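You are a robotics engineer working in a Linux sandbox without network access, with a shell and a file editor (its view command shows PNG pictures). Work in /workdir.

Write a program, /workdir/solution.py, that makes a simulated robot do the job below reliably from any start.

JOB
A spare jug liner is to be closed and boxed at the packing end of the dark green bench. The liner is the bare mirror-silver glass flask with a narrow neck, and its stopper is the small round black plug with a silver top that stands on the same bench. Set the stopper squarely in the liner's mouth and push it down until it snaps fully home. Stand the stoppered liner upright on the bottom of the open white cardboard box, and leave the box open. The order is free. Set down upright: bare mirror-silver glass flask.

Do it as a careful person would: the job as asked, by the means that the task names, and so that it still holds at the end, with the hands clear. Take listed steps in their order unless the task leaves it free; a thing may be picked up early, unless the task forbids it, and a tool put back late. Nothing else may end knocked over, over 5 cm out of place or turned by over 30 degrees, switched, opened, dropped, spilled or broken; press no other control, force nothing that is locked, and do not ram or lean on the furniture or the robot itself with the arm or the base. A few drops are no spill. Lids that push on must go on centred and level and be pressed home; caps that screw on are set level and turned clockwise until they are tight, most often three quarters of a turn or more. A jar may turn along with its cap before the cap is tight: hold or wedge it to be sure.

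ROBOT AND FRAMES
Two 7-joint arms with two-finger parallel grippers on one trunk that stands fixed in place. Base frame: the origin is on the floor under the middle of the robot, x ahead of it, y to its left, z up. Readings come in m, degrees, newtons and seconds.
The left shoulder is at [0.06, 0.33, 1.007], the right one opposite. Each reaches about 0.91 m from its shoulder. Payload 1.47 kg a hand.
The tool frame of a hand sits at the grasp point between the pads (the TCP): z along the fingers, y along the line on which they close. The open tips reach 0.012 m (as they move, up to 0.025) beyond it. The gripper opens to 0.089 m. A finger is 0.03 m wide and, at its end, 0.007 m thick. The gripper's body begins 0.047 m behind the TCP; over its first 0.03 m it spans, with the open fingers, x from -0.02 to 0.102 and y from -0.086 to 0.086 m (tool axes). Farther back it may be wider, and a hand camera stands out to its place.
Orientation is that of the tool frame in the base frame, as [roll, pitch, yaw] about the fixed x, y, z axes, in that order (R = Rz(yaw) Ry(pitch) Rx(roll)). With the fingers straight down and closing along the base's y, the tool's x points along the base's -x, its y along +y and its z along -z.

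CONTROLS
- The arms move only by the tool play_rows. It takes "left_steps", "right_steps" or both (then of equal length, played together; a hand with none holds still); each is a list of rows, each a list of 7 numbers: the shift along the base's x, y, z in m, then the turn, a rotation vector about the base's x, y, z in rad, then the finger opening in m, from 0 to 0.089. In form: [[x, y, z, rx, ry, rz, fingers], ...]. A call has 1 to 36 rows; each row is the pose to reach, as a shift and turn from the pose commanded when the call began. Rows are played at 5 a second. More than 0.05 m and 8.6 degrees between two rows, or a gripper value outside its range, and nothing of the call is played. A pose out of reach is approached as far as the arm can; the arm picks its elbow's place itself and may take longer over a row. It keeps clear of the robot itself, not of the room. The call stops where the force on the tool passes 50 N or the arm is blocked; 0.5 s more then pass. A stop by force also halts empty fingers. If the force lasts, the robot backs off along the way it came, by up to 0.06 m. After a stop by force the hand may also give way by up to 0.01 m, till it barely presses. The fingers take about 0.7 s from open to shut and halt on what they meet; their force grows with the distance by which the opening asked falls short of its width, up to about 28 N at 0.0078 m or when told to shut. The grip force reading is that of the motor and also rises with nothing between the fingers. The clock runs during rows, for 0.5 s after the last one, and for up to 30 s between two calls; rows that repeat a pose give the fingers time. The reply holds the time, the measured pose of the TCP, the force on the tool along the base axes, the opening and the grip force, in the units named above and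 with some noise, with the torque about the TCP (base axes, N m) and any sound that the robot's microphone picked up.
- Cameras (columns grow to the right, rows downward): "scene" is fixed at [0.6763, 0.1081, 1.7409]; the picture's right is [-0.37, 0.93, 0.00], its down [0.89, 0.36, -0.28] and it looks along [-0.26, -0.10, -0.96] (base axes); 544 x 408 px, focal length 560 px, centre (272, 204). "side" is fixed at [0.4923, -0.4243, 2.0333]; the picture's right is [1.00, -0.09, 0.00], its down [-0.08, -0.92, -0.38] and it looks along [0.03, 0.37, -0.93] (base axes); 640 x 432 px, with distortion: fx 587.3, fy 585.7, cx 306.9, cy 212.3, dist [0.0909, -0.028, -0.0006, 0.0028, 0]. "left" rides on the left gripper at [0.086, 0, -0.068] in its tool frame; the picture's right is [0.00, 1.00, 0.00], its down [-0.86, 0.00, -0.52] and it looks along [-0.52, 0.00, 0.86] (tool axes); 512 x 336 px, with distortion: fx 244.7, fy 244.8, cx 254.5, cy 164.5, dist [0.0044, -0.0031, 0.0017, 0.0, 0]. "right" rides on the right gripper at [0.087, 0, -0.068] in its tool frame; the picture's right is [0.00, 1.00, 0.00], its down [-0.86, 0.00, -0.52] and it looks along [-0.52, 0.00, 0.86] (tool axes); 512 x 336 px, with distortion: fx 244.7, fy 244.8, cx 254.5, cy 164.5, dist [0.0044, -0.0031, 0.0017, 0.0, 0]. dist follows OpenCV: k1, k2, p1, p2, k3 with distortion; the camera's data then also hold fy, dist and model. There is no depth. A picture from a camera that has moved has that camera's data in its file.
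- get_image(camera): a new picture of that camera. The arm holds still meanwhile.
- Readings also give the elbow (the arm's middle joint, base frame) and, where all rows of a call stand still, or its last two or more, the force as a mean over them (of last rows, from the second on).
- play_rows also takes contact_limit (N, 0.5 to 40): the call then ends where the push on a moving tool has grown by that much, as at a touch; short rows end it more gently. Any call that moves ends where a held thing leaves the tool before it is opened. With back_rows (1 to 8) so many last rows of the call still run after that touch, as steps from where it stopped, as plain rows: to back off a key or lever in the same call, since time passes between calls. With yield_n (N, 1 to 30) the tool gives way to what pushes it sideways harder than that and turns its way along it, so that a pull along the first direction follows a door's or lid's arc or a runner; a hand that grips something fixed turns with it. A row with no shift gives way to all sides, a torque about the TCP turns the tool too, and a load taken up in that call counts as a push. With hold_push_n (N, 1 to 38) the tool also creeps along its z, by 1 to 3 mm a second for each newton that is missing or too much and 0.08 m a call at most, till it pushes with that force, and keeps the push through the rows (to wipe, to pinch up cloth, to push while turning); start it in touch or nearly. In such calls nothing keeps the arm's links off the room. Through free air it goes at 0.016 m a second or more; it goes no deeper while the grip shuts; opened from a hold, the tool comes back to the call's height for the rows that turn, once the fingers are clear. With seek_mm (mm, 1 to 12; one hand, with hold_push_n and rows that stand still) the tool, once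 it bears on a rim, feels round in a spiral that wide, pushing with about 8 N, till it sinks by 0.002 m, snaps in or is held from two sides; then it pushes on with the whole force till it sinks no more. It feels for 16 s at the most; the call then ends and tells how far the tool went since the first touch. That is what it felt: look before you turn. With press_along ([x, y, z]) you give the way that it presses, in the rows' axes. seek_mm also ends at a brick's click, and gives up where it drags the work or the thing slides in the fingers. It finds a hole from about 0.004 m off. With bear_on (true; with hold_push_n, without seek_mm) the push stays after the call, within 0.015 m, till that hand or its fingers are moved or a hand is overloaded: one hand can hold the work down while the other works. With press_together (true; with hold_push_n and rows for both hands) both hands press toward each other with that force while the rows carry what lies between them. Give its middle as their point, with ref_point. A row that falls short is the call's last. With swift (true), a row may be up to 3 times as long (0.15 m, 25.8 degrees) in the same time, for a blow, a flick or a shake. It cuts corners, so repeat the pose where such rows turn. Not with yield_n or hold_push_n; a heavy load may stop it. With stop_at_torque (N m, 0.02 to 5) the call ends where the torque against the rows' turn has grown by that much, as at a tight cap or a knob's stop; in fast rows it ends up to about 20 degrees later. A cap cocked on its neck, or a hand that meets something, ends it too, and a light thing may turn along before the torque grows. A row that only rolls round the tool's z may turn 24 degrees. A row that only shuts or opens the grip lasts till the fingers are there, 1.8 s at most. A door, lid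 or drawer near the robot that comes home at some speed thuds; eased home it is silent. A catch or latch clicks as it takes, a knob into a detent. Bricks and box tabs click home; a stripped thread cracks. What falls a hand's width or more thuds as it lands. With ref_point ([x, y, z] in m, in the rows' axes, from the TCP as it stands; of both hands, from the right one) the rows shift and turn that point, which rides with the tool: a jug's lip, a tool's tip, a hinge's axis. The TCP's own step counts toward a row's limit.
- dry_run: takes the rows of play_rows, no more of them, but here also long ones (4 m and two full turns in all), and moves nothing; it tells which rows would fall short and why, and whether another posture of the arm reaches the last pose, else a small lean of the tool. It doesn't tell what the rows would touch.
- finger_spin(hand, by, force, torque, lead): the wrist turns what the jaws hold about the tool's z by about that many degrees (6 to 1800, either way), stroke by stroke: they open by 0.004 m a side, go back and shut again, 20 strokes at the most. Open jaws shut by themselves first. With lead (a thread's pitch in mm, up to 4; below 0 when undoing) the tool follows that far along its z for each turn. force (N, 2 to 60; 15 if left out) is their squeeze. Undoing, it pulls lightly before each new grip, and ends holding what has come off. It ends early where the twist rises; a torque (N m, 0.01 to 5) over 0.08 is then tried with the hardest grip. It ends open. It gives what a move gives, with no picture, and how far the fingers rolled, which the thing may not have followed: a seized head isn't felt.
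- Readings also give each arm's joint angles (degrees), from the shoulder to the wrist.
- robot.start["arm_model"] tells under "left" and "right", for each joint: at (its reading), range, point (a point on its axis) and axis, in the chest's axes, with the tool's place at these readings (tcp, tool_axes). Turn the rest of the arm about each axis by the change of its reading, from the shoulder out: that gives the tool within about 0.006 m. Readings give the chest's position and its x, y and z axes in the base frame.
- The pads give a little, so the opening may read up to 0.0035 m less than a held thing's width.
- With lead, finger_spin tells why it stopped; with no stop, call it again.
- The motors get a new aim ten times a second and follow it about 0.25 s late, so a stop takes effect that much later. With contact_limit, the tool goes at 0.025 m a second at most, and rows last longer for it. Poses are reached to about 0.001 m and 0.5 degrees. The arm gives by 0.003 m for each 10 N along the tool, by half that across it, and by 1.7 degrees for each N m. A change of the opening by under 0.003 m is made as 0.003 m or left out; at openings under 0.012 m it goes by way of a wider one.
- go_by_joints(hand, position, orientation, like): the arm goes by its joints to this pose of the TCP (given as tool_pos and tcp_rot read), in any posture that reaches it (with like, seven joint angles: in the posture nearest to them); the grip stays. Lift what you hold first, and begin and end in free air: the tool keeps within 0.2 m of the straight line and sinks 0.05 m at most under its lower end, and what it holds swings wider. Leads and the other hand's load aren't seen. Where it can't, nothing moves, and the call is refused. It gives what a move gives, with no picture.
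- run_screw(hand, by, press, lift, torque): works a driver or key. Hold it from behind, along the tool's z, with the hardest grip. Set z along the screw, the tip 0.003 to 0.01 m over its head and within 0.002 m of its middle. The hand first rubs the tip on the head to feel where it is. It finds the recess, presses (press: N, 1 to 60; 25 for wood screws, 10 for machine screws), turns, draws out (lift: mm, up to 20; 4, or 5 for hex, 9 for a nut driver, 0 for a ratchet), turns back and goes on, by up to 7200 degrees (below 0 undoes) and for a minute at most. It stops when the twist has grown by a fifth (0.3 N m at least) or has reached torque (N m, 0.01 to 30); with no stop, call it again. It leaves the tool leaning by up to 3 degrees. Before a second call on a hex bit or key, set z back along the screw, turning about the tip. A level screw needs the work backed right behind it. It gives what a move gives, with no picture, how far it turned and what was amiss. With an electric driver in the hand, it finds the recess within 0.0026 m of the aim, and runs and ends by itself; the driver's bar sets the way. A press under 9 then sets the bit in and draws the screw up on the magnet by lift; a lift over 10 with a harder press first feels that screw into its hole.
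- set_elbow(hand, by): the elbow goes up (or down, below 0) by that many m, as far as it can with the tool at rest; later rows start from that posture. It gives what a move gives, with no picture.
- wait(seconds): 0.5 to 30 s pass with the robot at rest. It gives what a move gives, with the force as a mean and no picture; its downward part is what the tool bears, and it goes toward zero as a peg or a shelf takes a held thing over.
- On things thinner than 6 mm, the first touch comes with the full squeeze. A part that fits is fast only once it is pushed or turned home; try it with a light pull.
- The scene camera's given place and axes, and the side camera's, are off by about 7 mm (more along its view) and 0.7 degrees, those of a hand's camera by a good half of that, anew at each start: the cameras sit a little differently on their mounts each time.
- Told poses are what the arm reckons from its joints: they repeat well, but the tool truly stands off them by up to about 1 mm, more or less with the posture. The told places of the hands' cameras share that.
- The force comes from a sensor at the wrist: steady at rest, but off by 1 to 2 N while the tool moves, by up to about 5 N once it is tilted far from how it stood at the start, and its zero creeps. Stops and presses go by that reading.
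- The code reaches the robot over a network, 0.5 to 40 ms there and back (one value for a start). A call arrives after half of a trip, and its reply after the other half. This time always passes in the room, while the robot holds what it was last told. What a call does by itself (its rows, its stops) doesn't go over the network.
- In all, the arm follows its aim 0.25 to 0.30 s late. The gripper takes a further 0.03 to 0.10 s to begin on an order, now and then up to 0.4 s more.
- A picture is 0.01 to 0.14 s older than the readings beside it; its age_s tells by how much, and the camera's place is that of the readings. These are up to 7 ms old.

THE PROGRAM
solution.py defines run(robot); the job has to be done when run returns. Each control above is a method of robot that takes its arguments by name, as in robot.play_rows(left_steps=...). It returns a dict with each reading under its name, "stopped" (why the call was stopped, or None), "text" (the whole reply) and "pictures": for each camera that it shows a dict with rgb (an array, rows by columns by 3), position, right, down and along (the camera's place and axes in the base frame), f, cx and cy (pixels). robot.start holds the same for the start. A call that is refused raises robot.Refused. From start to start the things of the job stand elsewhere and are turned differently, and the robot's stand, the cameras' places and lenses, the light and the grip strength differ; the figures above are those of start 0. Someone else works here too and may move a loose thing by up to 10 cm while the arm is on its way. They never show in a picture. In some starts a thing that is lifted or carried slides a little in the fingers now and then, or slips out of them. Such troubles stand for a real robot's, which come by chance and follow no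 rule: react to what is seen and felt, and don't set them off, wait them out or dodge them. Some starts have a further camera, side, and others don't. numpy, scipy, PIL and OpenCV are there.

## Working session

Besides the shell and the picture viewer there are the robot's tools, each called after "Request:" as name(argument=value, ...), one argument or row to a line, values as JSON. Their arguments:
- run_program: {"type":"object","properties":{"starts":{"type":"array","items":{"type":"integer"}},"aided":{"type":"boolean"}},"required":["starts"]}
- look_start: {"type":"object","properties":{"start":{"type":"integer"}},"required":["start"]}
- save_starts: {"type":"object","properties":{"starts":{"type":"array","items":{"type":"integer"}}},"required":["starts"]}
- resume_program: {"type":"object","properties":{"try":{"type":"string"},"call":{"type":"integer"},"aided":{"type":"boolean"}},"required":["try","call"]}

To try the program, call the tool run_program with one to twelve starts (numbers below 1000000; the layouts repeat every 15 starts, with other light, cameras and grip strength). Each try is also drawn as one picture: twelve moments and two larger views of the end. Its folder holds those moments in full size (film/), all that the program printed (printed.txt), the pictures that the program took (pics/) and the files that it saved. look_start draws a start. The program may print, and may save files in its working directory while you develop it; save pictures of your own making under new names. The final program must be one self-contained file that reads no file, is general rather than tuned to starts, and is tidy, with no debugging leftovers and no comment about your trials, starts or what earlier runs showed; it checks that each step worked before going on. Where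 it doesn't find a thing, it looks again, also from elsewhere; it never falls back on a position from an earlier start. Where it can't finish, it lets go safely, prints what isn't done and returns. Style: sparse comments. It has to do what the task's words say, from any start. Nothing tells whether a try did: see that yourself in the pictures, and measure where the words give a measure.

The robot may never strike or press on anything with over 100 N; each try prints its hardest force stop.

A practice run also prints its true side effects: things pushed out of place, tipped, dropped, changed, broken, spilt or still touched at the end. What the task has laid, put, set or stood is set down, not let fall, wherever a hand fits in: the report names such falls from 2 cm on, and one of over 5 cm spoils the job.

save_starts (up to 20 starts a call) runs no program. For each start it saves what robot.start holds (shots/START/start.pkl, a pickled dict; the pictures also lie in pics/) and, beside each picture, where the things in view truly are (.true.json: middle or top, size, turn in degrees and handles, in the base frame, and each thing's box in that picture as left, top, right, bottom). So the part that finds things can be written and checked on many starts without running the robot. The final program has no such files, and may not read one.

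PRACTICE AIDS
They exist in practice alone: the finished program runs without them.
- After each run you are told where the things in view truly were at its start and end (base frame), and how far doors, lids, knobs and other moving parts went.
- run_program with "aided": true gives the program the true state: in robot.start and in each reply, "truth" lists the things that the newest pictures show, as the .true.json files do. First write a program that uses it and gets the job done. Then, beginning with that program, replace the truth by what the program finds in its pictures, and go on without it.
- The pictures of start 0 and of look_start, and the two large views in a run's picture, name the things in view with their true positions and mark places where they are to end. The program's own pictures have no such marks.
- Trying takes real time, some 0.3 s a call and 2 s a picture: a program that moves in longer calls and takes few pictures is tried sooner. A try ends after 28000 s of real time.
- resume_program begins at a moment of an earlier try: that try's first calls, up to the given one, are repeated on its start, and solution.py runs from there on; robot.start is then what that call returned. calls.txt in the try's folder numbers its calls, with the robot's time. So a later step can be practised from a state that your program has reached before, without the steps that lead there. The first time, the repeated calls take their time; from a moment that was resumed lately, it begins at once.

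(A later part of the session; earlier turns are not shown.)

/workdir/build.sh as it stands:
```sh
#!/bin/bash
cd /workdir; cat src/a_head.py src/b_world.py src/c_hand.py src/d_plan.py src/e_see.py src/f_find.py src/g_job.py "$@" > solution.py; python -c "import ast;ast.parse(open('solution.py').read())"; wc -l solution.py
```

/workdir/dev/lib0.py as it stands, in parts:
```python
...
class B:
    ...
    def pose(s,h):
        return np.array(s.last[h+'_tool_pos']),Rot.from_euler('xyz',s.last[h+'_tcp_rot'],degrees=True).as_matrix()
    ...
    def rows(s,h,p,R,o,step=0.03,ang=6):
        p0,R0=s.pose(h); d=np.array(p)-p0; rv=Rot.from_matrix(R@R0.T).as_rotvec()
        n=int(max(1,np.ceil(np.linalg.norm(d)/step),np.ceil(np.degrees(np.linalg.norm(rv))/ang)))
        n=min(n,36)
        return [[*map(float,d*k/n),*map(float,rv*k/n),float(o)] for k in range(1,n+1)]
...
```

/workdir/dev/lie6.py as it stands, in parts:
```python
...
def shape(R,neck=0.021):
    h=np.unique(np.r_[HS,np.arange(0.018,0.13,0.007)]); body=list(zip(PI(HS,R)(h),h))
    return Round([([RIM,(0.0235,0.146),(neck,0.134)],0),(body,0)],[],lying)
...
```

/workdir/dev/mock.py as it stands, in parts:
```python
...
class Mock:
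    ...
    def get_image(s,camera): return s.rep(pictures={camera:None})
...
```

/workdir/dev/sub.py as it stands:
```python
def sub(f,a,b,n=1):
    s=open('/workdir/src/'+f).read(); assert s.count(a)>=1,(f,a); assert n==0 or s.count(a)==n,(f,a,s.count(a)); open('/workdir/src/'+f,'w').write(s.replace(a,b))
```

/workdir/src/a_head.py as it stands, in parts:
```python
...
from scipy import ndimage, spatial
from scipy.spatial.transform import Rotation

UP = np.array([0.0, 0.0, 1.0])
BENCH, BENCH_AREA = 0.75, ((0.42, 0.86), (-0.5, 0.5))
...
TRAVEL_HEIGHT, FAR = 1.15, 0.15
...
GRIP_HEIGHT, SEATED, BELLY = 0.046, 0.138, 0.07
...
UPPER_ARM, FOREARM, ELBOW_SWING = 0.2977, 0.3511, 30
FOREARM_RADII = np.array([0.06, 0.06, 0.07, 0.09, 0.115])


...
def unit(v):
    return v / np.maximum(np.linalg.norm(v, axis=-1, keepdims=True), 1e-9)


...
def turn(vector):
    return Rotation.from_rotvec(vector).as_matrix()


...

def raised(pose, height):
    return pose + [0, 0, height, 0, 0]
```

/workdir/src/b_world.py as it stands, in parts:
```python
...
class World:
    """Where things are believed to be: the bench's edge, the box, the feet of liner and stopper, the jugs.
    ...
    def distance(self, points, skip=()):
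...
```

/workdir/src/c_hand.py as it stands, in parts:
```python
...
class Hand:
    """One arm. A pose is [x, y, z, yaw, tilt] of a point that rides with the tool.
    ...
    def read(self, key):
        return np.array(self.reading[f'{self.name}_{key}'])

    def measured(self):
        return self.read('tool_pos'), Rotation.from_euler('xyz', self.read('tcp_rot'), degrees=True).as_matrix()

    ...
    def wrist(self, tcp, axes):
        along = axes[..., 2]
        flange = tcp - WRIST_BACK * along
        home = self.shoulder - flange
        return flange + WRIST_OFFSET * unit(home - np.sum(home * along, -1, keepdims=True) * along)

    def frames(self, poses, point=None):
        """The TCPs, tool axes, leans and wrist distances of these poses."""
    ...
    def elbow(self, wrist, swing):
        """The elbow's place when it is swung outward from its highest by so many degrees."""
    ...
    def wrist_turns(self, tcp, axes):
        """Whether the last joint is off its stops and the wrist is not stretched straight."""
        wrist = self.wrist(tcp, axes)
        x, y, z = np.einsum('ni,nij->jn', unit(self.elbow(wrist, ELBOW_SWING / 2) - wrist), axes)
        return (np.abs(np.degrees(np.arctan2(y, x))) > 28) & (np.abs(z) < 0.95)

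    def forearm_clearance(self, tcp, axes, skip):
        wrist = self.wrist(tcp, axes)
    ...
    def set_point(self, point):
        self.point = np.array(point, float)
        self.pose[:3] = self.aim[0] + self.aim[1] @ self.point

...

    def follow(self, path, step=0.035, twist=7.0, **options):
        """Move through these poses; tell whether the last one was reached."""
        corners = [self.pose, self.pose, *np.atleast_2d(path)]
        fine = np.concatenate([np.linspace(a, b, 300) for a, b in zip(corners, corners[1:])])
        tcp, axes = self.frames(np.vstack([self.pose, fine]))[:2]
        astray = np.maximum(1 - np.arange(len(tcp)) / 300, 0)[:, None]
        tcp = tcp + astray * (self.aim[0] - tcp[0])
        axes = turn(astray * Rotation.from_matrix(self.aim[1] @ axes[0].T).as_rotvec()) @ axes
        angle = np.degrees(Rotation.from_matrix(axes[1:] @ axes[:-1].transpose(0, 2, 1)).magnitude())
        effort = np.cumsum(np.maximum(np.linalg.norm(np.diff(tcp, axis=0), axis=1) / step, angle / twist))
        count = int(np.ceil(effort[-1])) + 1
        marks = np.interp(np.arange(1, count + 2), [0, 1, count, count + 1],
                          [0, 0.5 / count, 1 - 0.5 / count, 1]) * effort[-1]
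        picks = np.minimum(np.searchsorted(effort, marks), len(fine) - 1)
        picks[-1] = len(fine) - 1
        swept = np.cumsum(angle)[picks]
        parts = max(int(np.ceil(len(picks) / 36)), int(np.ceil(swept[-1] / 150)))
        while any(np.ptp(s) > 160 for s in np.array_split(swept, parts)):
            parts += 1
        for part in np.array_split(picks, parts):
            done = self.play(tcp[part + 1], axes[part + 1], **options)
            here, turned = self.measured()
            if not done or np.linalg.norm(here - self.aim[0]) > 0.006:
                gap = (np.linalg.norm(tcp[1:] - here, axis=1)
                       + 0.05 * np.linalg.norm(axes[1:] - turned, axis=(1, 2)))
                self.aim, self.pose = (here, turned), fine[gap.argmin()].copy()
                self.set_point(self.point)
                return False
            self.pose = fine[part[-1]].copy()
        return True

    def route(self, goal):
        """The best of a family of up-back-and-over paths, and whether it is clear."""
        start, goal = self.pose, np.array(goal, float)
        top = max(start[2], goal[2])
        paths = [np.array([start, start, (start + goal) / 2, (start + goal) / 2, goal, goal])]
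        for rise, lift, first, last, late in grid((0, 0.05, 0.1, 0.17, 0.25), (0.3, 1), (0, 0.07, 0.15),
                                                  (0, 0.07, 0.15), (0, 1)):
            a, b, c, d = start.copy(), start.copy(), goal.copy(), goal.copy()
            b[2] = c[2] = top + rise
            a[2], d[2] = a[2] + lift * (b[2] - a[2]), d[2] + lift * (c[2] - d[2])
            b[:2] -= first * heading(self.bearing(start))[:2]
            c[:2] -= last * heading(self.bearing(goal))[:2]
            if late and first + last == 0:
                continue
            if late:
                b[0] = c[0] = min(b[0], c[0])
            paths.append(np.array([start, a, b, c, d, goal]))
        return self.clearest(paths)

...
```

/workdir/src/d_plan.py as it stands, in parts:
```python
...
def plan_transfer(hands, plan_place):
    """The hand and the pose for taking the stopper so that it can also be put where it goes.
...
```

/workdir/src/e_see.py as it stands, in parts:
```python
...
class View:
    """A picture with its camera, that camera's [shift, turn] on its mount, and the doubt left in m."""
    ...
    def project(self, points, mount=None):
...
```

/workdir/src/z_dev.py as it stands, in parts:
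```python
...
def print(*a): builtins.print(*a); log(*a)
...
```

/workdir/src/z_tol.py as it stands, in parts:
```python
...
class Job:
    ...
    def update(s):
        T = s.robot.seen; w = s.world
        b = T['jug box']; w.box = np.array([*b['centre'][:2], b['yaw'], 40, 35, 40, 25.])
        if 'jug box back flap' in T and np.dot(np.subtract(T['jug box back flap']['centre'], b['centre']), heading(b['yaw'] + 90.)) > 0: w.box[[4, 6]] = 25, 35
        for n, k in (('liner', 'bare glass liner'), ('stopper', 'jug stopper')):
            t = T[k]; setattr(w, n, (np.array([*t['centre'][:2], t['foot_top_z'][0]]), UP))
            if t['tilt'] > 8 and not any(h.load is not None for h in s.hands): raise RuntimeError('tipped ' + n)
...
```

```bash
cd /workdir && sed -n 1,75p src/e_see.py; python - <<'EOF'
import pickle,numpy as np
s=pickle.load(open('shots/0/start.pkl','rb'))
import pprint; pprint.pprint(s['arm_model'],width=200,compact=True)
EOF
cat > src/z_peek.py <<'EOF'


def run(robot):
    import pickle
    out = []
    for cam in ('scene', 'side'):
        try: r = robot.get_image(camera=cam)
        except robot.Refused: continue
        out.append((cam, r))
    pickle.dump((dict(robot.start), out), open('peek.pkl', 'wb'))
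EOF
./build.sh src/z_peek.py
```

```text
# ---------------------------------------------------------------- pictures

class View:
    """A picture with its camera, that camera's [shift, turn] on its mount, and the doubt left in m."""

    def __init__(self, picture, mount, doubt):
        self.picture, self.mount, self.doubt = picture, mount, doubt
        self.position = np.array(picture['position'])
        self.axes = np.column_stack([picture['right'], picture['down'], picture['along']])
        rgb = cv2.GaussianBlur(np.asarray(picture['rgb'], np.float32), (0, 0), 0.7)
        self.image = rgb / np.percentile(rgb, 90)
        self.valid = np.zeros(rgb.shape[:2], np.float32)
        self.valid[3:-3, 3:-3] = 1

    def project(self, points, mount=None):
        mount = self.mount if mount is None else mount
        local = ((points - self.position) @ self.axes - mount[:3]) @ turn(mount[3:])
        x, y = np.moveaxis(np.clip(local[..., :2] / np.maximum(local[..., 2:], 1e-3), -1.4, 1.4), -1, 0)
        lens = self.picture
        k1, k2, p1, p2, k3 = lens.get('dist', np.zeros(5))
        r2 = x * x + y * y
        gain = 1 + r2 * (k1 + r2 * (k2 + r2 * k3))
        u = x * gain + 2 * p1 * x * y + p2 * (r2 + 2 * x * x)
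        v = y * gain + 2 * p2 * x * y + p1 * (r2 + 2 * y * y)
        return np.stack([lens['cx'] + lens['f'] * u, lens['cy'] + lens.get('fy', lens['f']) * v], -1)

    def blind(self, spheres):
        """Leave out what these spheres hide."""
        for centre, radius in zip(spheres[:, :3], spheres[:, 3] + 0.004):
            if (centre - self.position) @ self.axes[:, 2] > radius + 0.005:
                hull = cv2.convexHull(self.project(centre + radius * BALL).astype(np.int32))
                cv2.fillConvexPoly(self.valid, hull, 0)

    def sample(self, pixels, image=None):
        flat = pixels.reshape(-1, *pixels.shape[-2:]).astype(np.float32)
        values = cv2.remap(self.image if image is None else image, flat, None, cv2.INTER_LINEAR,
                           borderMode=cv2.BORDER_REPLICATE)
        return values.reshape(*pixels.shape[:-1], *values.shape[2:])

    def sees(self, pixels):
        return self.sample(pixels, self.valid) > 0.99

    def edges(self, pixels, normals, signs, reach):
        """The offset along each normal of the best edge within reach, and its contrast."""
        offsets = np.arange(-np.ceil(reach) - 1.5, np.ceil(reach) + 1.6, 0.5)
        line = pixels[:, None] + offsets[:, None] * normals[:, None]
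        tangents = normals[:, None, ::-1] * [1, -1]
        profile = np.mean([self.sample(line + k * tangents) for k in (-1.5, 0, 1.5)], 0)
        strength, contrast = colour_step(profile[:, :-4], profile[:, 4:], signs[:, None])
        inner = offsets[3:-3]
        before, here, after = strength[:, :-2], strength[:, 1:-1], strength[:, 2:]
        merit = np.sqrt(contrast[:, 1:-1]) * np.exp(-0.5 * (inner / reach) ** 2) * ((here >= before) & (here > after))
        best = np.arange(len(pixels)), merit.argmax(1)
        bend = np.minimum(before[best] - 2 * here[best] + after[best], -1e-9)
        offset = inner[best[1]] + np.clip(0.25 * (before[best] - after[best]) / bend, -0.25, 0.25)
        return offset, contrast[:, 1:-1][best] * (merit[best] > 0)


def colour_step(inside, outside, signs):
    """The size of a step in colour, and its contrast; 0 where the step goes against its sign."""
    change = outside - inside
    grey = change.mean(-1)
    size = np.sqrt(grey ** 2 + 4 * ((change - grey[..., None]) ** 2).mean(-1)) * (signs * grey >= 0)
    return size, size / ((inside + outside).mean(-1) / 2 + 0.15)


def circles(outline, count=48):
    around = heading(np.arange(count) * 360 / count)
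    return np.concatenate([radius * around + height * UP for radius, height in outline])


BALL = circles([(np.cos(a), np.sin(a)) for a in np.radians([-70, -35, 0, 35, 70])], 10)


class Round:
{'left': {'at': [68.61, -31.18, -27.38, 114.53, -13.82, 93.66, -136.18],
          'axis': [[0.0, 0.0, -1.0], [0.9311, 0.3648, 0.0], [0.1889, -0.4821, -0.8555], [0.6833, 0.6902, -0.2381], [-0.72, 0.6911, -0.0631], [0.6925, 0.7215, 0.0003], [0.0004, -0.0007, 1.0]],
          'point': [[0.06, 0.33, 0.0], [0.06, 0.33, 0.0], [0.0047, 0.4713, 0.2507], [0.0417, 0.4429, 0.2748], [0.2977, 0.2229, 0.3715], [0.2977, 0.2229, 0.3715], [0.3525, 0.1703, 0.2745]],
          'range': [[-175.0, 175.0], [-116.0, 118.0], [-175.0, 175.0], [-3.0, 181.0], [-175.0, 175.0], [-95.0, 178.0], [-175.0, 175.0]],
          'slides': [False, False, False, False, False, False, False],
          'tcp': [0.3524, 0.1704, 0.1247],
          'tool_axes': [[-1.0, 0.0001, 0.0004], [0.0001, 1.0, 0.0007], [-0.0004, 0.0007, -1.0]]},
 'right': {'at': [60.5, -22.6, -21.47, 112.2, -8.11, 89.05, -139.29],
           'axis': [[0.0, 0.0, 1.0], [-0.8704, 0.4924, 0.0], [-0.1892, -0.3344, 0.9232], [-0.6436, 0.7523, 0.1406], [0.7581, 0.6519, -0.0178], [-0.652, 0.7582, -0.0005], [-0.0006, -0.0012, -1.0]],
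           'point': [[0.06, -0.33, 0.0], [0.06, -0.33, 0.0], [0.0046, -0.428, 0.2705], [0.0435, -0.3982, 0.2893], [0.3113, -0.1823, 0.3599], [0.3113, -0.1823, 0.3599], [0.3688, -0.1328, 0.2628]],
           'range': [[-175.0, 175.0], [-116.0, 118.0], [-175.0, 175.0], [-3.0, 181.0], [-175.0, 175.0], [-95.0, 178.0], [-175.0, 175.0]],
           'slides': [False, False, False, False, False, False, False],
           'tcp': [0.3688, -0.133, 0.113],
           'tool_axes': [[-1.0, 0.0002, 0.0006], [0.0002, 1.0, -0.0012], [-0.0006, -0.0012, -1.0]]}}
1662 solution.py
```

Request:
resume_program(
  try="074_start126",
  call=96,
)

```text
start 126: the program ran to its end; ended at 178 s after 2 calls; force stops 0; side effects: liner tipped; liner is still touched; picture: runs/078_start126/film.png
truly, at the start (base frame, m): bare glass liner middle [0.6, 0.027, 0.825], turned -144.0 degrees; gift box top [0.619, -0.216, 0.753], turned -67.0 degrees; jug box front flap middle [0.533, -0.254, 0.998], turned to 35.0 degrees (shut -90.0, open 35.0); jug box left flap middle [0.572, -0.109, 0.993], turned to 40.0 degrees (shut -90.0, open 40.0); jug stopper middle [0.55, 0.24, 0.777], turned -90.0 degrees; jug box right flap middle [0.665, -0.323, 0.993], turned to 40.0 degrees (shut -90.0, open 40.0); jug box back flap middle [0.7, -0.181, 1.002], turned to 25.0 degrees (shut -90.0, open 35.0); silicone seal ring middle [0.698, 0.381, 0.922], turned -127.0 degrees; jug box middle [0.619, -0.216, 0.859], turned -67.0 degrees; vacuum jug middle [0.693, 0.366, 0.852], turned 70.0 degrees; vacuum jug's liner middle [0.698, 0.381, 0.844], turned -127.0 degrees; silicone seal ring middle [0.649, 0.528, 0.923], turned 50.0 degrees; vacuum jug middle [0.658, 0.515, 0.852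], turned 125.0 degrees; leak test card middle [0.68, 0.2, 0.75], turned -93.0 degrees; jug base middle [0.698, 0.381, 0.759], turned 70.0 degrees; packing paper middle [0.614, 0.49, 0.75], its own corners [[0.464, 0.67, 0.75], [0.464, 0.31, 0.75], [0.764, 0.31, 0.75], [0.764, 0.67, 0.75]], 100% lying open
truly, at the end (base frame, m): bare glass liner middle [0.522, 0.075, 0.796], turned -137.0 degrees; gift box top [0.622, -0.222, 0.753], turned -66.0 degrees; marker pen middle [0.72, 0.04, 0.759], turned -80.0 degrees; leak test card middle [0.68, 0.2, 0.75], turned -93.0 degrees; jug box left flap middle [0.574, -0.112, 0.99], turned to 46.9 degrees (shut -90.0, open 40.0); jug stopper middle [0.556, 0.247, 0.777], turned -53.0 degrees; jug box middle [0.622, -0.222, 0.859], turned -66.0 degrees; jug box back flap middle [0.703, -0.186, 1.002], turned to 25.0 degrees (shut -90.0, open 35.0); jug box front flap middle [0.536, -0.26, 0.998], turned to 35.0 degrees (shut -90.0, open 35.0); vacuum jug middle [0.693, 0.366, 0.852], turned 70.0 degrees; vacuum jug's liner middle [0.698, 0.381, 0.844], turned -127.0 degrees; jug base middle [0.698, 0.381, 0.759], turned 70.0 degrees; silicone seal ring middle [0.698, 0.381, 0.922], turned -127.0 degrees; jug box right flap middle [0.669, -0.328, 0.993], turned to 40.0 degrees (shut -90.0, open 40.0); tape dispenser middle [0.67, -0.38, 0.786], turned 0.0 degrees; silicone seal ring middle [0.649, 0.528, 0.923], turned 50.0 degrees
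truly, parts that move: jug box front flap turns from -90 (shut) to 35 (open) degrees: 35 at the start, 35 to 35 on the way, 35 at the end; jug box left flap turns from -90 (shut) to 40 (open) degrees: 40 at the start, 40 to 46.9 on the way, 46.9 at the end; jug box right flap turns from -90 (shut) to 40 (open) degrees: 40 at the start, 40 to 40 on the way, 40 at the end; jug box back flap turns from -90 (shut) to 35 (open) degrees: 25 at the start, 25 to 25 on the way, 25 at the end
```

```bash
cd /workdir && cat > dev/armov.py <<'EOF'
import sys,pickle
exec(''.join(open(f'src/{n}.py').read() for n in 'a_head b_world c_hand d_plan e_see'.split()))
st,out=pickle.load(open(sys.argv[1],'rb'))
class R: start=st
if 'arm_model' not in st: st['arm_model']=pickle.load(open('shots/6/start.pkl','rb'))['arm_model']
h=Hand(R,'right',World()); tcp,axes=h.measured(); w=h.wrist(tcp,axes); e=h.read('elbow')
side=unit(np.cross(axes[:,2],w-tcp)); print(w,e,side)
ims=[]
for cam,r in out:
    v=View(r['pictures'][cam],np.zeros(6),0); im=np.ascontiguousarray(r['pictures'][cam]['rgb']); k=4
    im=cv2.resize(im,None,fx=k,fy=k,interpolation=cv2.INTER_CUBIC)
    P=lambda p:tuple(((v.project(np.array(p))+0.5)*k).astype(int).tolist())
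    for t in np.linspace(0,1,9):
        c=w+(e-w)*t
        for d in (-0.12,-0.09,-0.06,-0.03,0,0.03,0.06,0.09,0.12):
            cv2.circle(im,P(c+d*side),4,(255,0,0) if d==0 else (0,0,255) if d>0 else (255,0,255),-1)
    x,y=P((w+e)/2); im=im[max(y-450,0):y+450,max(x-450,0):x+450]
    ims.append(cv2.copyMakeBorder(im,0,900-im.shape[0],0,900-im.shape[1],0))
cv2.imwrite('dev/armov.png',np.hstack(ims)[...,::-1])
EOF
python dev/armov.py runs/078_start126/peek.pkl
```

```text
[ 0.51222195 -0.02363112  1.04843976] [ 0.2691 -0.2309  1.1943] [-0.56098651  0.82782185 -0.00226302]
```

View /workdir/dev/armov.png

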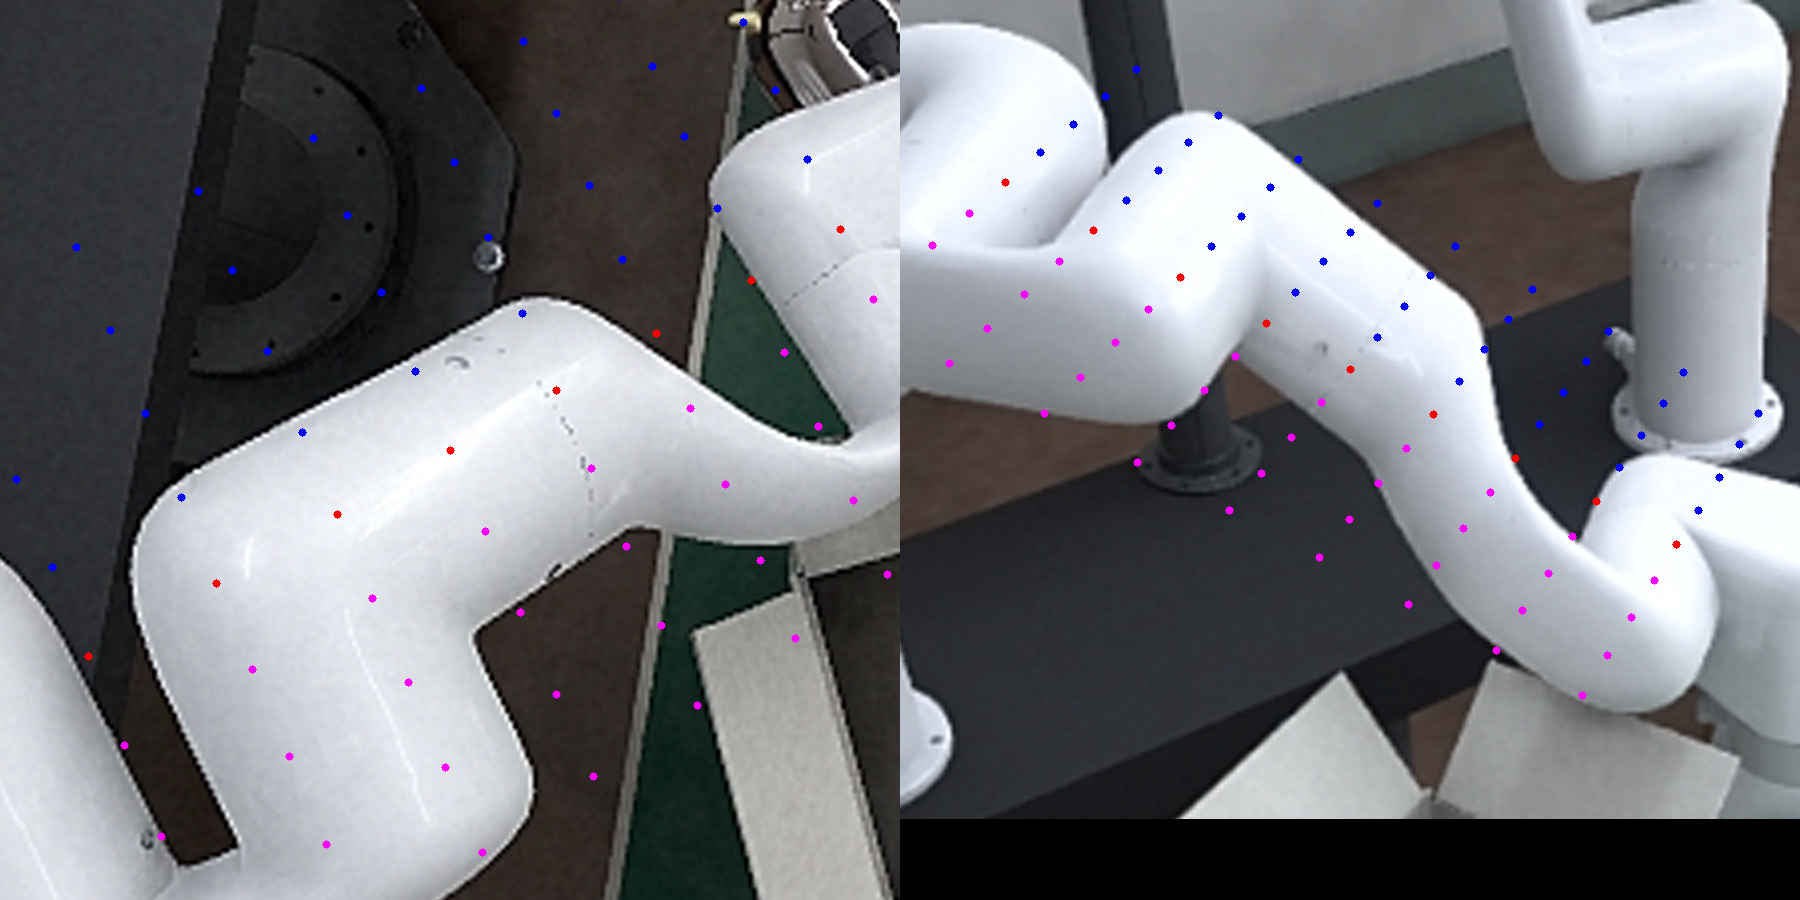

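```bash
cd /workdir && cp -r src old/src_ctx8a && python - <<'EOF'
import sys; sys.path.insert(0,'dev')
from sub import sub
sub('a_head.py', "FOREARM_RADII = np.array([0.06, 0.06, 0.07, 0.09, 0.115])\n", """
# The forearm as spheres of (share of the way from wrist to elbow, outward offset, radius).
FOREARM_SPHERES = np.array([(0, 0, 0.06), (0, 0.07, 0.045), (0.12, 0.07, 0.042), (0.25, 0.055, 0.045),
                            (0.25, 0, 0.06), (0.5, 0, 0.07), (0.75, 0, 0.09), (1, 0, 0.115)])
""")
sub('c_hand.py', """        wrist = self.wrist(tcp, axes)
        centres = np.linspace(wrist, self.elbow(wrist, ELBOW_SWING), len(FOREARM_RADII), axis=1)
        return (self.world.distance(centres, skip) - FOREARM_RADII).min(1)
""", """        wrist = self.wrist(tcp, axes)
        spans = [self.elbow(wrist, ELBOW_SWING) - wrist, self.side * unit(np.cross(axes[..., 2], wrist - tcp))]
        centres = wrist[:, None] + FOREARM_SPHERES[:, :2] @ np.stack(spans, 1)
        return (self.world.distance(centres, skip) - FOREARM_SPHERES[:, 2]).min(1)
""")
EOF
./build.sh src/z_dev.py; OMP_NUM_THREADS=1 python dev/mc_out.py 24 | cut -c1-200 | grep "noplan\|bad\|ok"; ls dev/*.py; grep -l plan_transfer dev/*.py
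```

```text
1731 solution.py
360 noplan 19 [0.012 0.016 0.027 0.028 0.028 0.031 0.035 0.037 0.037 0.04  0.046 0.053 0.054 0.059 0.059 0.064 0.067 0.078 0.086]
bad exit 5
(1, 1, 'ok', 0.09420999990528706, [0.024, 0.099, 0.035, -0.002, 0.035, 0.035], 'right', array([  0.554,  -0.024,   0.902, -47.288, 103.   ]))
(2, 13, 'ok', 0.1600875930960833, [-0.1, 0.099, 0.035, 0.035, 0.035, 0.035], 'left', array([  0.563,   0.164,   0.902, 118.813, -75.   ]))
(3, 0, 'ok', 0.1366976818309656, [0.024, 0.099, 0.035, 0.035, -0.1, -0.1], 'left', array([  0.576,   0.107,   0.902, 289.992, 103.   ]))
(11, 19, 'ok', 0.05878357880568278, [-0.001, 0.099, 0.035, 0.035, 0.035, 0.035], 'left', array([   0.595,   -0.034,    0.902,   64.065, -103.   ]))
(13, 23, 'ok', 0.1425791752190515, [0.024, 0.099, 0.035, -0.002, 0.035, 0.035], 'right', array([  0.55 ,   0.016,   0.902, -37.357, 103.   ]))
dev/armov.py
dev/ba.py
dev/ba2.py
dev/blob.py
dev/chk105.py
dev/cov.py
dev/crop.py
dev/ds.py
dev/elb.py
dev/elb2.py
dev/gds.py
dev/geo.py
dev/gp.py
dev/gt.py
dev/hg.py
dev/ins.py
dev/jugchk.py
dev/lf.py
dev/lf2.py
dev/lf3.py
dev/lib0.py
dev/lie.py
dev/lie2.py
dev/lie3.py
dev/lie4.py
dev/lie5.py
dev/lie6.py
dev/lie7.py
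dev/mc_out.py
dev/mock.py
dev/mont.py
dev/plantest.py
dev/rep.py
dev/show.py
dev/showrun.py
dev/sub.py
dev/summ.py
dev/t1.py
dev/t2.py
dev/t3.py
dev/t4.py
dev/tq.py
dev/tw.py
dev/tw2.py
dev/upt.py
dev/plantest.py
dev/rep.py
```

```bash
cd /workdir && cat > dev/cmp_plan.py <<'EOF'
import sys,pickle,json,glob,numpy as np
ns={}
exec(''.join(open(f'{sys.argv[1]}/{n}.py').read() for n in 'a_head b_world c_hand d_plan e_see f_find g_job'.split()),ns)
globals().update({k:v for k,v in ns.items() if not k.startswith('__')})
np.set_printoptions(precision=3,suppress=True,linewidth=200)
def truth(s):
    T={}
    for f in glob.glob(f'shots/{s}/pics/*.true.json'):
        j=json.load(open(f))
        for t in (j if isinstance(j,list) else j['things']): T.setdefault(t['name'],t)
    return T
for s in range(15):
    T=truth(s)
    class R: start=pickle.load(open(f'shots/{s}/start.pkl','rb'))
    w=World(); b=T['jug box']; w.box=np.array([*b['centre'][:2],b['yaw'],40,25,40,35.]); st=T['jug stopper']['centre']; w.edge=st[0]-0.095
    w.liner=np.array([*T['bare glass liner']['centre'][:2],BENCH]); w.stopper=np.array([*st[:2],BENCH])
    hands=[Hand(R,n,w) for n in ('left','right')]
    for h in hands: h.pose=np.array([0.33,0.33*h.side,TRAVEL_HEIGHT,70*h.side,0.])
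    a=plan_transfer(hands,plan_insert); w.stopper=w.liner+SEATED*UP
    c=plan_transfer(hands,plan_boxing)
    print(s,a[0].name,a[1][3:],round(a[2],4),c[0].name,c[1][3:],round(c[2],4))
EOF
python dev/cmp_plan.py old/src_ctx7c > /tmp/a.txt; python dev/cmp_plan.py src > /tmp/b.txt; cat /tmp/b.txt; diff /tmp/a.txt /tmp/b.txt && echo same
```

```text
0 left [235.538   0.   ] 0.0242 right [-130.824  -10.   ] 0.0178
1 left [240.612   0.   ] 0.0261 right [-62.578 -10.   ] 0.0171
2 left [70.529  0.   ] 0.03 right [-73.367 -10.   ] 0.0183
3 left [35.468  0.   ] 0.0294 right [-73.564 -10.   ] 0.0184
4 left [64.058  0.   ] 0.03 right [-75.743 -10.   ] 0.018
5 right [-36.199  18.   ] 0.023 right [-210.762  -10.   ] 0.0118
6 left [69.599  0.   ] 0.0265 right [-196.514  -18.   ] 0.0154
7 left [ 75.619 -10.   ] 0.0286 right [-68.775 -10.   ] 0.0149
8 left [40.531  0.   ] 0.03 right [-72.127 -10.   ] 0.019
9 left [70.534  0.   ] 0.0252 right [-299.694  -10.   ] 0.015
10 left [55.536  0.   ] 0.03 right [-73.125 -18.   ] 0.0149
11 left [65.456  0.   ] 0.03 right [-77.476 -10.   ] 0.0181
12 left [ 45.615 -18.   ] 0.0276 right [-211.389  -10.   ] 0.0194
13 right [-66.188   0.   ] 0.03 right [-67.924 -10.   ] 0.0191
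14 left [305.475   0.   ] 0.0258 right [-88.584 -10.   ] 0.0196
13c13
< 12 right [-143.965  -10.   ] 0.0243 right [-211.389  -10.   ] 0.0194
---
> 12 left [ 45.615 -18.   ] 0.0276 right [-211.389  -10.   ] 0.0194
```

Request:
resume_program(
  try="066_start126",
  call=60,
)

```text
start 126: the program ran to its end; ended at 338 s after 129 calls; force stops 0; side effects: none; picture: runs/079_start126/film.png
truly, at the start (base frame, m): bare glass liner middle [0.6, 0.027, 0.825], turned -144.0 degrees; gift box top [0.619, -0.216, 0.753], turned -67.0 degrees; jug box front flap middle [0.533, -0.254, 0.998], turned to 35.0 degrees (shut -90.0, open 35.0); jug box left flap middle [0.572, -0.109, 0.993], turned to 40.0 degrees (shut -90.0, open 40.0); jug stopper middle [0.55, 0.24, 0.777], turned -90.0 degrees; jug box right flap middle [0.665, -0.323, 0.993], turned to 40.0 degrees (shut -90.0, open 40.0); jug box back flap middle [0.7, -0.181, 1.002], turned to 25.0 degrees (shut -90.0, open 35.0); silicone seal ring middle [0.698, 0.381, 0.922], turned -127.0 degrees; jug box middle [0.619, -0.216, 0.859], turned -67.0 degrees; vacuum jug middle [0.693, 0.366, 0.852], turned 70.0 degrees; vacuum jug's liner middle [0.698, 0.381, 0.844], turned -127.0 degrees; silicone seal ring middle [0.649, 0.528, 0.923], turned 50.0 degrees; vacuum jug middle [0.658, 0.515, 0.852], turned 125.0 degrees; leak test card middle [0.68, 0.2, 0.75], turned -93.0 degrees; jug base middle [0.698, 0.381, 0.759], turned 70.0 degrees; packing paper middle [0.614, 0.49, 0.75], its own corners [[0.464, 0.67, 0.75], [0.464, 0.31, 0.75], [0.764, 0.31, 0.75], [0.764, 0.67, 0.75]], 100% lying open
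truly, at the end (base frame, m): bare glass liner middle [0.625, -0.23, 0.828], turned -134.0 degrees; jug box front flap middle [0.533, -0.254, 0.998], turned to 35.0 degrees (shut -90.0, open 35.0); jug box left flap middle [0.572, -0.109, 0.993], turned to 40.0 degrees (shut -90.0, open 40.0); jug box right flap middle [0.665, -0.323, 0.993], turned to 40.0 degrees (shut -90.0, open 40.0); jug stopper middle [0.625, -0.23, 0.919], turned -72.0 degrees; jug box back flap middle [0.7, -0.181, 1.002], turned to 25.0 degrees (shut -90.0, open 35.0); silicone seal ring middle [0.698, 0.381, 0.922], turned -127.0 degrees; jug box middle [0.619, -0.216, 0.859], turned -67.0 degrees; silicone seal ring middle [0.649, 0.528, 0.923], turned 50.0 degrees
truly, parts that move: jug box front flap turns from -90 (shut) to 35 (open) degrees: 35 at the start, 35 to 35 on the way, 35 at the end; jug box left flap turns from -90 (shut) to 40 (open) degrees: 40 at the start, 40 to 40 on the way, 40 at the end; jug box right flap turns from -90 (shut) to 40 (open) degrees: 40 at the start, 40 to 40 on the way, 40 at the end; jug box back flap turns from -90 (shut) to 35 (open) degrees: 25 at the start, 25 to 25 on the way, 25 at the end
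Done: the stoppered liner stands upright in the open box.
```

Request:
resume_program(
  try="042_start85",
  call=56,
)

```text
start 85: the program ran to its end; ended at 337 s after 119 calls; force stops 0; side effects: none; picture: runs/080_start85/film.png
truly, at the start (base frame, m): bare glass liner middle [0.592, 0.069, 0.825], turned -108.0 degrees; gift box top [0.702, -0.226, 0.753], turned -22.0 degrees; jug box left flap middle [0.594, -0.183, 0.993], turned to 40.0 degrees (shut -90.0, open 40.0); jug stopper middle [0.6, 0.24, 0.777], turned -90.0 degrees; jug box front flap middle [0.668, -0.314, 0.998], turned to 35.0 degrees (shut -90.0, open 35.0); jug box back flap middle [0.735, -0.144, 1.002], turned to 25.0 degrees (shut -90.0, open 35.0); silicone seal ring middle [0.748, 0.381, 0.922], turned -127.0 degrees; vacuum jug middle [0.743, 0.366, 0.852], turned 70.0 degrees; jug box middle [0.702, -0.226, 0.859], turned -22.0 degrees
truly, at the end (base frame, m): bare glass liner middle [0.701, -0.225, 0.828], turned -177.0 degrees; gift box top [0.702, -0.226, 0.753], turned -22.0 degrees; jug box left flap middle [0.594, -0.183, 0.993], turned to 40.0 degrees (shut -90.0, open 40.0); jug box front flap middle [0.668, -0.314, 0.998], turned to 35.0 degrees (shut -90.0, open 35.0); jug stopper middle [0.701, -0.225, 0.919], turned -121.0 degrees
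truly, parts that move: jug box left flap turns from -90 (shut) to 40 (open) degrees: 40 at the start, 40 to 40 on the way, 40 at the end; jug box front flap turns from -90 (shut) to 35 (open) degrees: 35 at the start, 35 to 35 on the way, 35 at the end; jug box back flap turns from -90 (shut) to 35 (open) degrees: 25 at the start, 25 to 25 on the way, 25 at the end; jug box right flap turns from -90 (shut) to 40 (open) degrees: 40 at the start, 40 to 40 on the way, 40 at the end
Done: the stoppered liner stands upright in the open box.
```

Request:
resume_program(
  try="031_start57",
  call=28,
)

```text
start 57: the program ran to its end; ended at 392 s after 162 calls; force stops 0; side effects: none; picture: runs/081_start57/film.png
truly, at the start (base frame, m): bare glass liner middle [0.564, 0.005, 0.825], turned 118.0 degrees; gift box top [0.617, -0.202, 0.753], turned 161.0 degrees; jug box right flap middle [0.507, -0.165, 0.993], turned to 40.0 degrees (shut -90.0, open 40.0); jug box back flap middle [0.588, -0.286, 1.002], turned to 25.0 degrees (shut -90.0, open 35.0); jug box front flap middle [0.647, -0.113, 0.998], turned to 35.0 degrees (shut -90.0, open 35.0); jug box middle [0.617, -0.202, 0.859], turned 161.0 degrees; jug box left flap middle [0.727, -0.24, 0.993], turned to 40.0 degrees (shut -90.0, open 40.0); jug stopper middle [0.6, 0.14, 0.777], turned -90.0 degrees
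truly, at the end (base frame, m): bare glass liner middle [0.617, -0.204, 0.828], turned -124.0 degrees; jug box right flap middle [0.507, -0.165, 0.993], turned to 40.0 degrees (shut -90.0, open 40.0); jug box back flap middle [0.588, -0.286, 1.002], turned to 25.0 degrees (shut -90.0, open 35.0); jug stopper middle [0.617, -0.204, 0.919], turned 147.0 degrees; jug box front flap middle [0.647, -0.113, 0.998], turned to 35.0 degrees (shut -90.0, open 35.0); jug box left flap middle [0.727, -0.24, 0.993], turned to 40.0 degrees (shut -90.0, open 40.0); jug box middle [0.617, -0.202, 0.859], turned 161.0 degrees; silicone seal ring middle [0.698, 0.429, 0.922], turned 50.0 degrees
truly, parts that move: jug box right flap turns from -90 (shut) to 40 (open) degrees: 40 at the start, 40 to 40 on the way, 40 at the end; jug box back flap turns from -90 (shut) to 35 (open) degrees: 25 at the start, 25 to 25 on the way, 25 at the end; jug box front flap turns from -90 (shut) to 35 (open) degrees: 35 at the start, 35 to 35 on the way, 35 at the end; jug box left flap turns from -90 (shut) to 40 (open) degrees: 40 at the start, 40 to 40 on the way, 40 at the end
Setback: the robot refused a move: row 17 steps farther than a row can; nothing moved.
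Done: the stoppered liner stands upright in the open box.
```

Request:
resume_program(
  try="027_start40",
  call=27,
)

```text
start 40: the program ran to its end; ended at 270 s after 113 calls; force stops 0; side effects: none; picture: runs/082_start40/film.png
truly, at the start (base frame, m): bare glass liner middle [0.592, 0.069, 0.825], turned -108.0 degrees; gift box top [0.702, -0.226, 0.753], turned -22.0 degrees; jug box left flap middle [0.594, -0.183, 0.993], turned to 40.0 degrees (shut -90.0, open 40.0); jug box back flap middle [0.735, -0.144, 1.002], turned to 25.0 degrees (shut -90.0, open 35.0); jug box front flap middle [0.668, -0.314, 0.998], turned to 35.0 degrees (shut -90.0, open 35.0); jug box middle [0.702, -0.226, 0.859], turned -22.0 degrees; jug stopper middle [0.6, 0.24, 0.777], turned -90.0 degrees; jug box right flap middle [0.811, -0.269, 0.993], turned to 40.0 degrees (shut -90.0, open 40.0); silicone seal ring middle [0.748, 0.381, 0.922], turned -127.0 degrees; vacuum jug middle [0.743, 0.366, 0.852], turned 70.0 degrees; vacuum jug's liner middle [0.748, 0.381, 0.844], turned -127.0 degrees; leak test card middle [0.73, 0.2, 0.75], turned -93.0 degrees
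truly, at the end (base frame, m): bare glass liner middle [0.702, -0.226, 0.828], turned -73.0 degrees; gift box top [0.702, -0.226, 0.753], turned -22.0 degrees; jug box left flap middle [0.594, -0.183, 0.993], turned to 40.0 degrees (shut -90.0, open 40.0); jug box front flap middle [0.668, -0.314, 0.998], turned to 35.0 degrees (shut -90.0, open 35.0); jug stopper middle [0.702, -0.226, 0.919], turned -66.0 degrees
truly, parts that move: jug box left flap turns from -90 (shut) to 40 (open) degrees: 40 at the start, 40 to 40 on the way, 40 at the end; jug box back flap turns from -90 (shut) to 35 (open) degrees: 25 at the start, 25 to 25 on the way, 25 at the end; jug box front flap turns from -90 (shut) to 35 (open) degrees: 35 at the start, 35 to 35 on the way, 35 at the end; jug box right flap turns from -90 (shut) to 40 (open) degrees: 40 at the start, 40 to 40 on the way, 40 at the end
Done: the stoppered liner stands upright in the open box.
```

```bash
cd /workdir && grep -n -B14 -A6 "refused" runs/081_start57/log.txt | cut -c1-330; grep -h "refused" runs/0[4-7]*/printed.txt | sort | uniq -c
```

```text
50-[25] locate (array([ 0.6896,  0.1613,  0.7856, 59.0424, 19.078 ]), array([ 0.0012, -0.0035, -0.0008,  0.0029,  0.0005,  0.0003]))
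51-[25] walk_round ('right', array([ 0.6896,  0.1613,  0.7856, 59.0424, 19.078 ]))
52-[25] plan_view [  0.557   -0.017    0.8963 -23.4185  15.    ]
53-[28] plan_view [   0.5305    0.047     0.8878 -243.4185  -15.    ]
54-[31] plan_view [   0.588     0.0163    0.8867 -303.4185  -15.    ]
55-[33] fit ('Round', array([  0.5552,  -0.0189,   0.7956, 228.4933]), 0.57)
56-[33] locate_fallen (array([  0.5552,  -0.0189,   0.7956, 228.4933]), None)
57-[33] plan_righting [('left', array([  0.5576,  -0.0163,   0.796 , 228.4933,  13.    ]), array([  0.5925,   0.0227,   0.9025, 263.4933, 103.    ])), ('left', array([  0.5576,  -0.0163,   0.796 ,  48.4933, -13.    ]), array([   0.5925,    0.0227,    0.9025,   83.4933, -103.    ])), ('left', array([  0.5576,  -0.0163,   0.796 , 
58-[38] reaches (True, 'every row is in reach')
59-[41] grasp 0.0461
60-   call 43 145.8 play_rows None tilt None stopped in row 5 (left hand): the force on the tool changed by as much as was asked; the commanded pose now li
61-[43] touch_down 0.010351428970865495
62-[48] plan_upturn None
63-[48] plan_upturn ('left', array([ 0.6838,  0.1515,  0.794 , 19.028 , 30.    ]), array([ 0.   ,  0.   ,  0.002, 30.   ]))
64:Setback: the robot refused a move: row 17 steps farther than a row can; nothing moved.
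65-[53] plan_view [ 0.5628  0.2271  1.1551 34.096   0.    ]
66-[55] plan_view [ 0.4584  0.0637  1.1551 12.6662  0.    ]
67-[58] plan_view [ 0.4756 -0.0001  1.1551 -6.8881  0.    ]
68-[61] plan_view [  0.5156  -0.1889   1.1551 -29.2998   0.    ]
69-[64] search [[0.527, 40.0, 0.625, -0.2], [0.352, 7.0, 0.765, 0.415], [0.35, 42.0, 0.57, -0.19]]
70-[64] fit ('Box', array([  0.6167,  -0.201 , 160.9507,  38.7573,  25.2873,  40.3889,  35.301 ]), 0.58)
      1 While clearing up: the robot refused a move: row 1 steps farther than a row can; nothing moved.
```

```bash
cd /workdir && python - <<'EOF'
import sys; sys.path.insert(0,'dev')
from sub import sub
s=open('src/c_hand.py').read()
a=s.index('    def follow(self'); b=s.index('    def route(self')
new='''    def follow(self, path, step=0.035, twist=7.0, **options):
        """Move through these poses; tell whether the last one was reached."""
        corners = [self.pose, self.pose, *np.atleast_2d(path)]
        fine = np.concatenate([np.linspace(a, b, 300) for a, b in zip(corners, corners[1:])])
        tcp, axes = self.frames(fine)[:2]
        astray = np.maximum(1 - np.arange(len(fine)) / 299, 0)[:, None]
        tcp = tcp + astray * (self.aim[0] - tcp[0])
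        axes = turn(astray * Rotation.from_matrix(self.aim[1] @ axes[0].T).as_rotvec()) @ axes
        turns = Rotation.from_matrix(axes)
        angle = np.append(0, np.degrees((turns[1:] * turns[:-1].inv()).magnitude()))
        shift = np.append(0, np.linalg.norm(np.diff(tcp, axis=0), axis=1))
        effort = np.cumsum(np.maximum(shift / step, angle / twist) + 1e-9)
        count = int(np.ceil(effort[-1])) + 1
        marks = np.interp(np.arange(1, count + 2), [0, 1, count, count + 1],
                          [0, 0.5 / count, 1 - 0.5 / count, 1]) * effort[-1]
        marks = np.clip(marks, effort[0], effort[-1])
        swept = np.interp(marks, effort, np.cumsum(angle))
        parts = max(int(np.ceil(len(marks) / 36)), int(np.ceil(swept[-1] / 150)))
        while any(np.ptp(s) > 160 for s in np.array_split(swept, parts)):
            parts += 1
        for part in np.array_split(marks, parts):
            done = self.play(between(effort, tcp, part), Slerp(effort, turns)(part).as_matrix(), **options)
            here, turned = self.measured()
            if not done or np.linalg.norm(here - self.aim[0]) > 0.006:
                gap = np.linalg.norm(tcp - here, axis=1) + 0.05 * np.linalg.norm(axes - turned, axis=(1, 2))
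                self.aim, self.pose = (here, turned), fine[gap.argmin()].copy()
                self.set_point(self.point)
                return False
            self.pose = between(effort, fine, part)[-1]
        return True

'''
open('src/c_hand.py','w').write(s[:a]+new+s[b:])
sub('a_head.py','from scipy.spatial.transform import Rotation\n','from scipy.spatial.transform import Rotation, Slerp\n')
sub('a_head.py','''def raised(pose''','''def between(marks, rows, wanted):
    return np.column_stack([np.interp(wanted, marks, column) for column in rows.T])


def raised(pose''')
EOF
grep -n "between" src/[a-g]_*.py; ./build.sh src/z_dev.py
cat > /tmp/fol.py <<'EOF'
import pickle,sys
def load(d):
    ns={}; exec(''.join(open(f'{d}/{n}.py').read() for n in 'a_head b_world c_hand'.split()),ns); return ns
import numpy as np
from scipy.spatial.transform import Rotation
rng=np.random.default_rng(0)
for d in ('old/src_ctx7c','src'):
    ns=load(d); rng=np.random.default_rng(0)
    class R: start=pickle.load(open('shots/0/start.pkl','rb'))
    bad=0; rows=0; worst=np.zeros(2); end=0
    for k in range(400):
        h=ns['Hand'](R,'left',ns['World']())
        P=lambda:np.array([rng.uniform(.3,.75),rng.uniform(-.1,.4),rng.uniform(.8,1.2),rng.uniform(40,300),rng.uniform(-100,100)])
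        h.pose=P(); t,a=h.frames(h.pose)[:2]; h.aim=(t[0],a[0]); h.measured=lambda:h.aim; over=[]
        def play(t,a,**o):
            global rows,worst
            t=np.vstack([h.aim[0],t]); r=Rotation.from_matrix(np.concatenate([[h.aim[1]],a]))
            m=np.array([np.linalg.norm(np.diff(t,axis=0),axis=1).max(),np.degrees((r[1:]*r[:-1].inv()).magnitude()).max()])
            assert len(a)<=36
            over.append(m[0]>0.05 or m[1]>8.6); rows+=len(a); worst=np.maximum(worst,m); h.aim=(t[-1],a[-1]); return True
        h.play=play; g=P() if k%10 else h.pose.copy(); h.follow(g); bad+=any(over)
        t,a=h.frames(g)[:2]; end=max(end,np.abs(h.pose-g).max(),np.abs(h.aim[0]-t[0]).max(),np.abs(h.aim[1]-a[0]).max())
    print(d,bad,rows,worst,end)
EOF
python /tmp/fol.py
```

```text
src/a_head.py:85:def between(marks, rows, wanted):
src/c_hand.py:197:            done = self.play(between(effort, tcp, part), Slerp(effort, turns)(part).as_matrix(), **options)
src/c_hand.py:204:            self.pose = between(effort, fine, part)[-1]
1735 solution.py
old/src_ctx7c 3 7537 [ 0.03349457 20.64961562] 0
src 0 7577 [0.03283553 6.79998177] 5.551115123125783e-16
```

```bash
cd /workdir && ./build.sh && cp solution.py old/final_d.py && cp -r src old/src_ctx8b && awk 'length>120' solution.py
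```

```text
1660 solution.py
```

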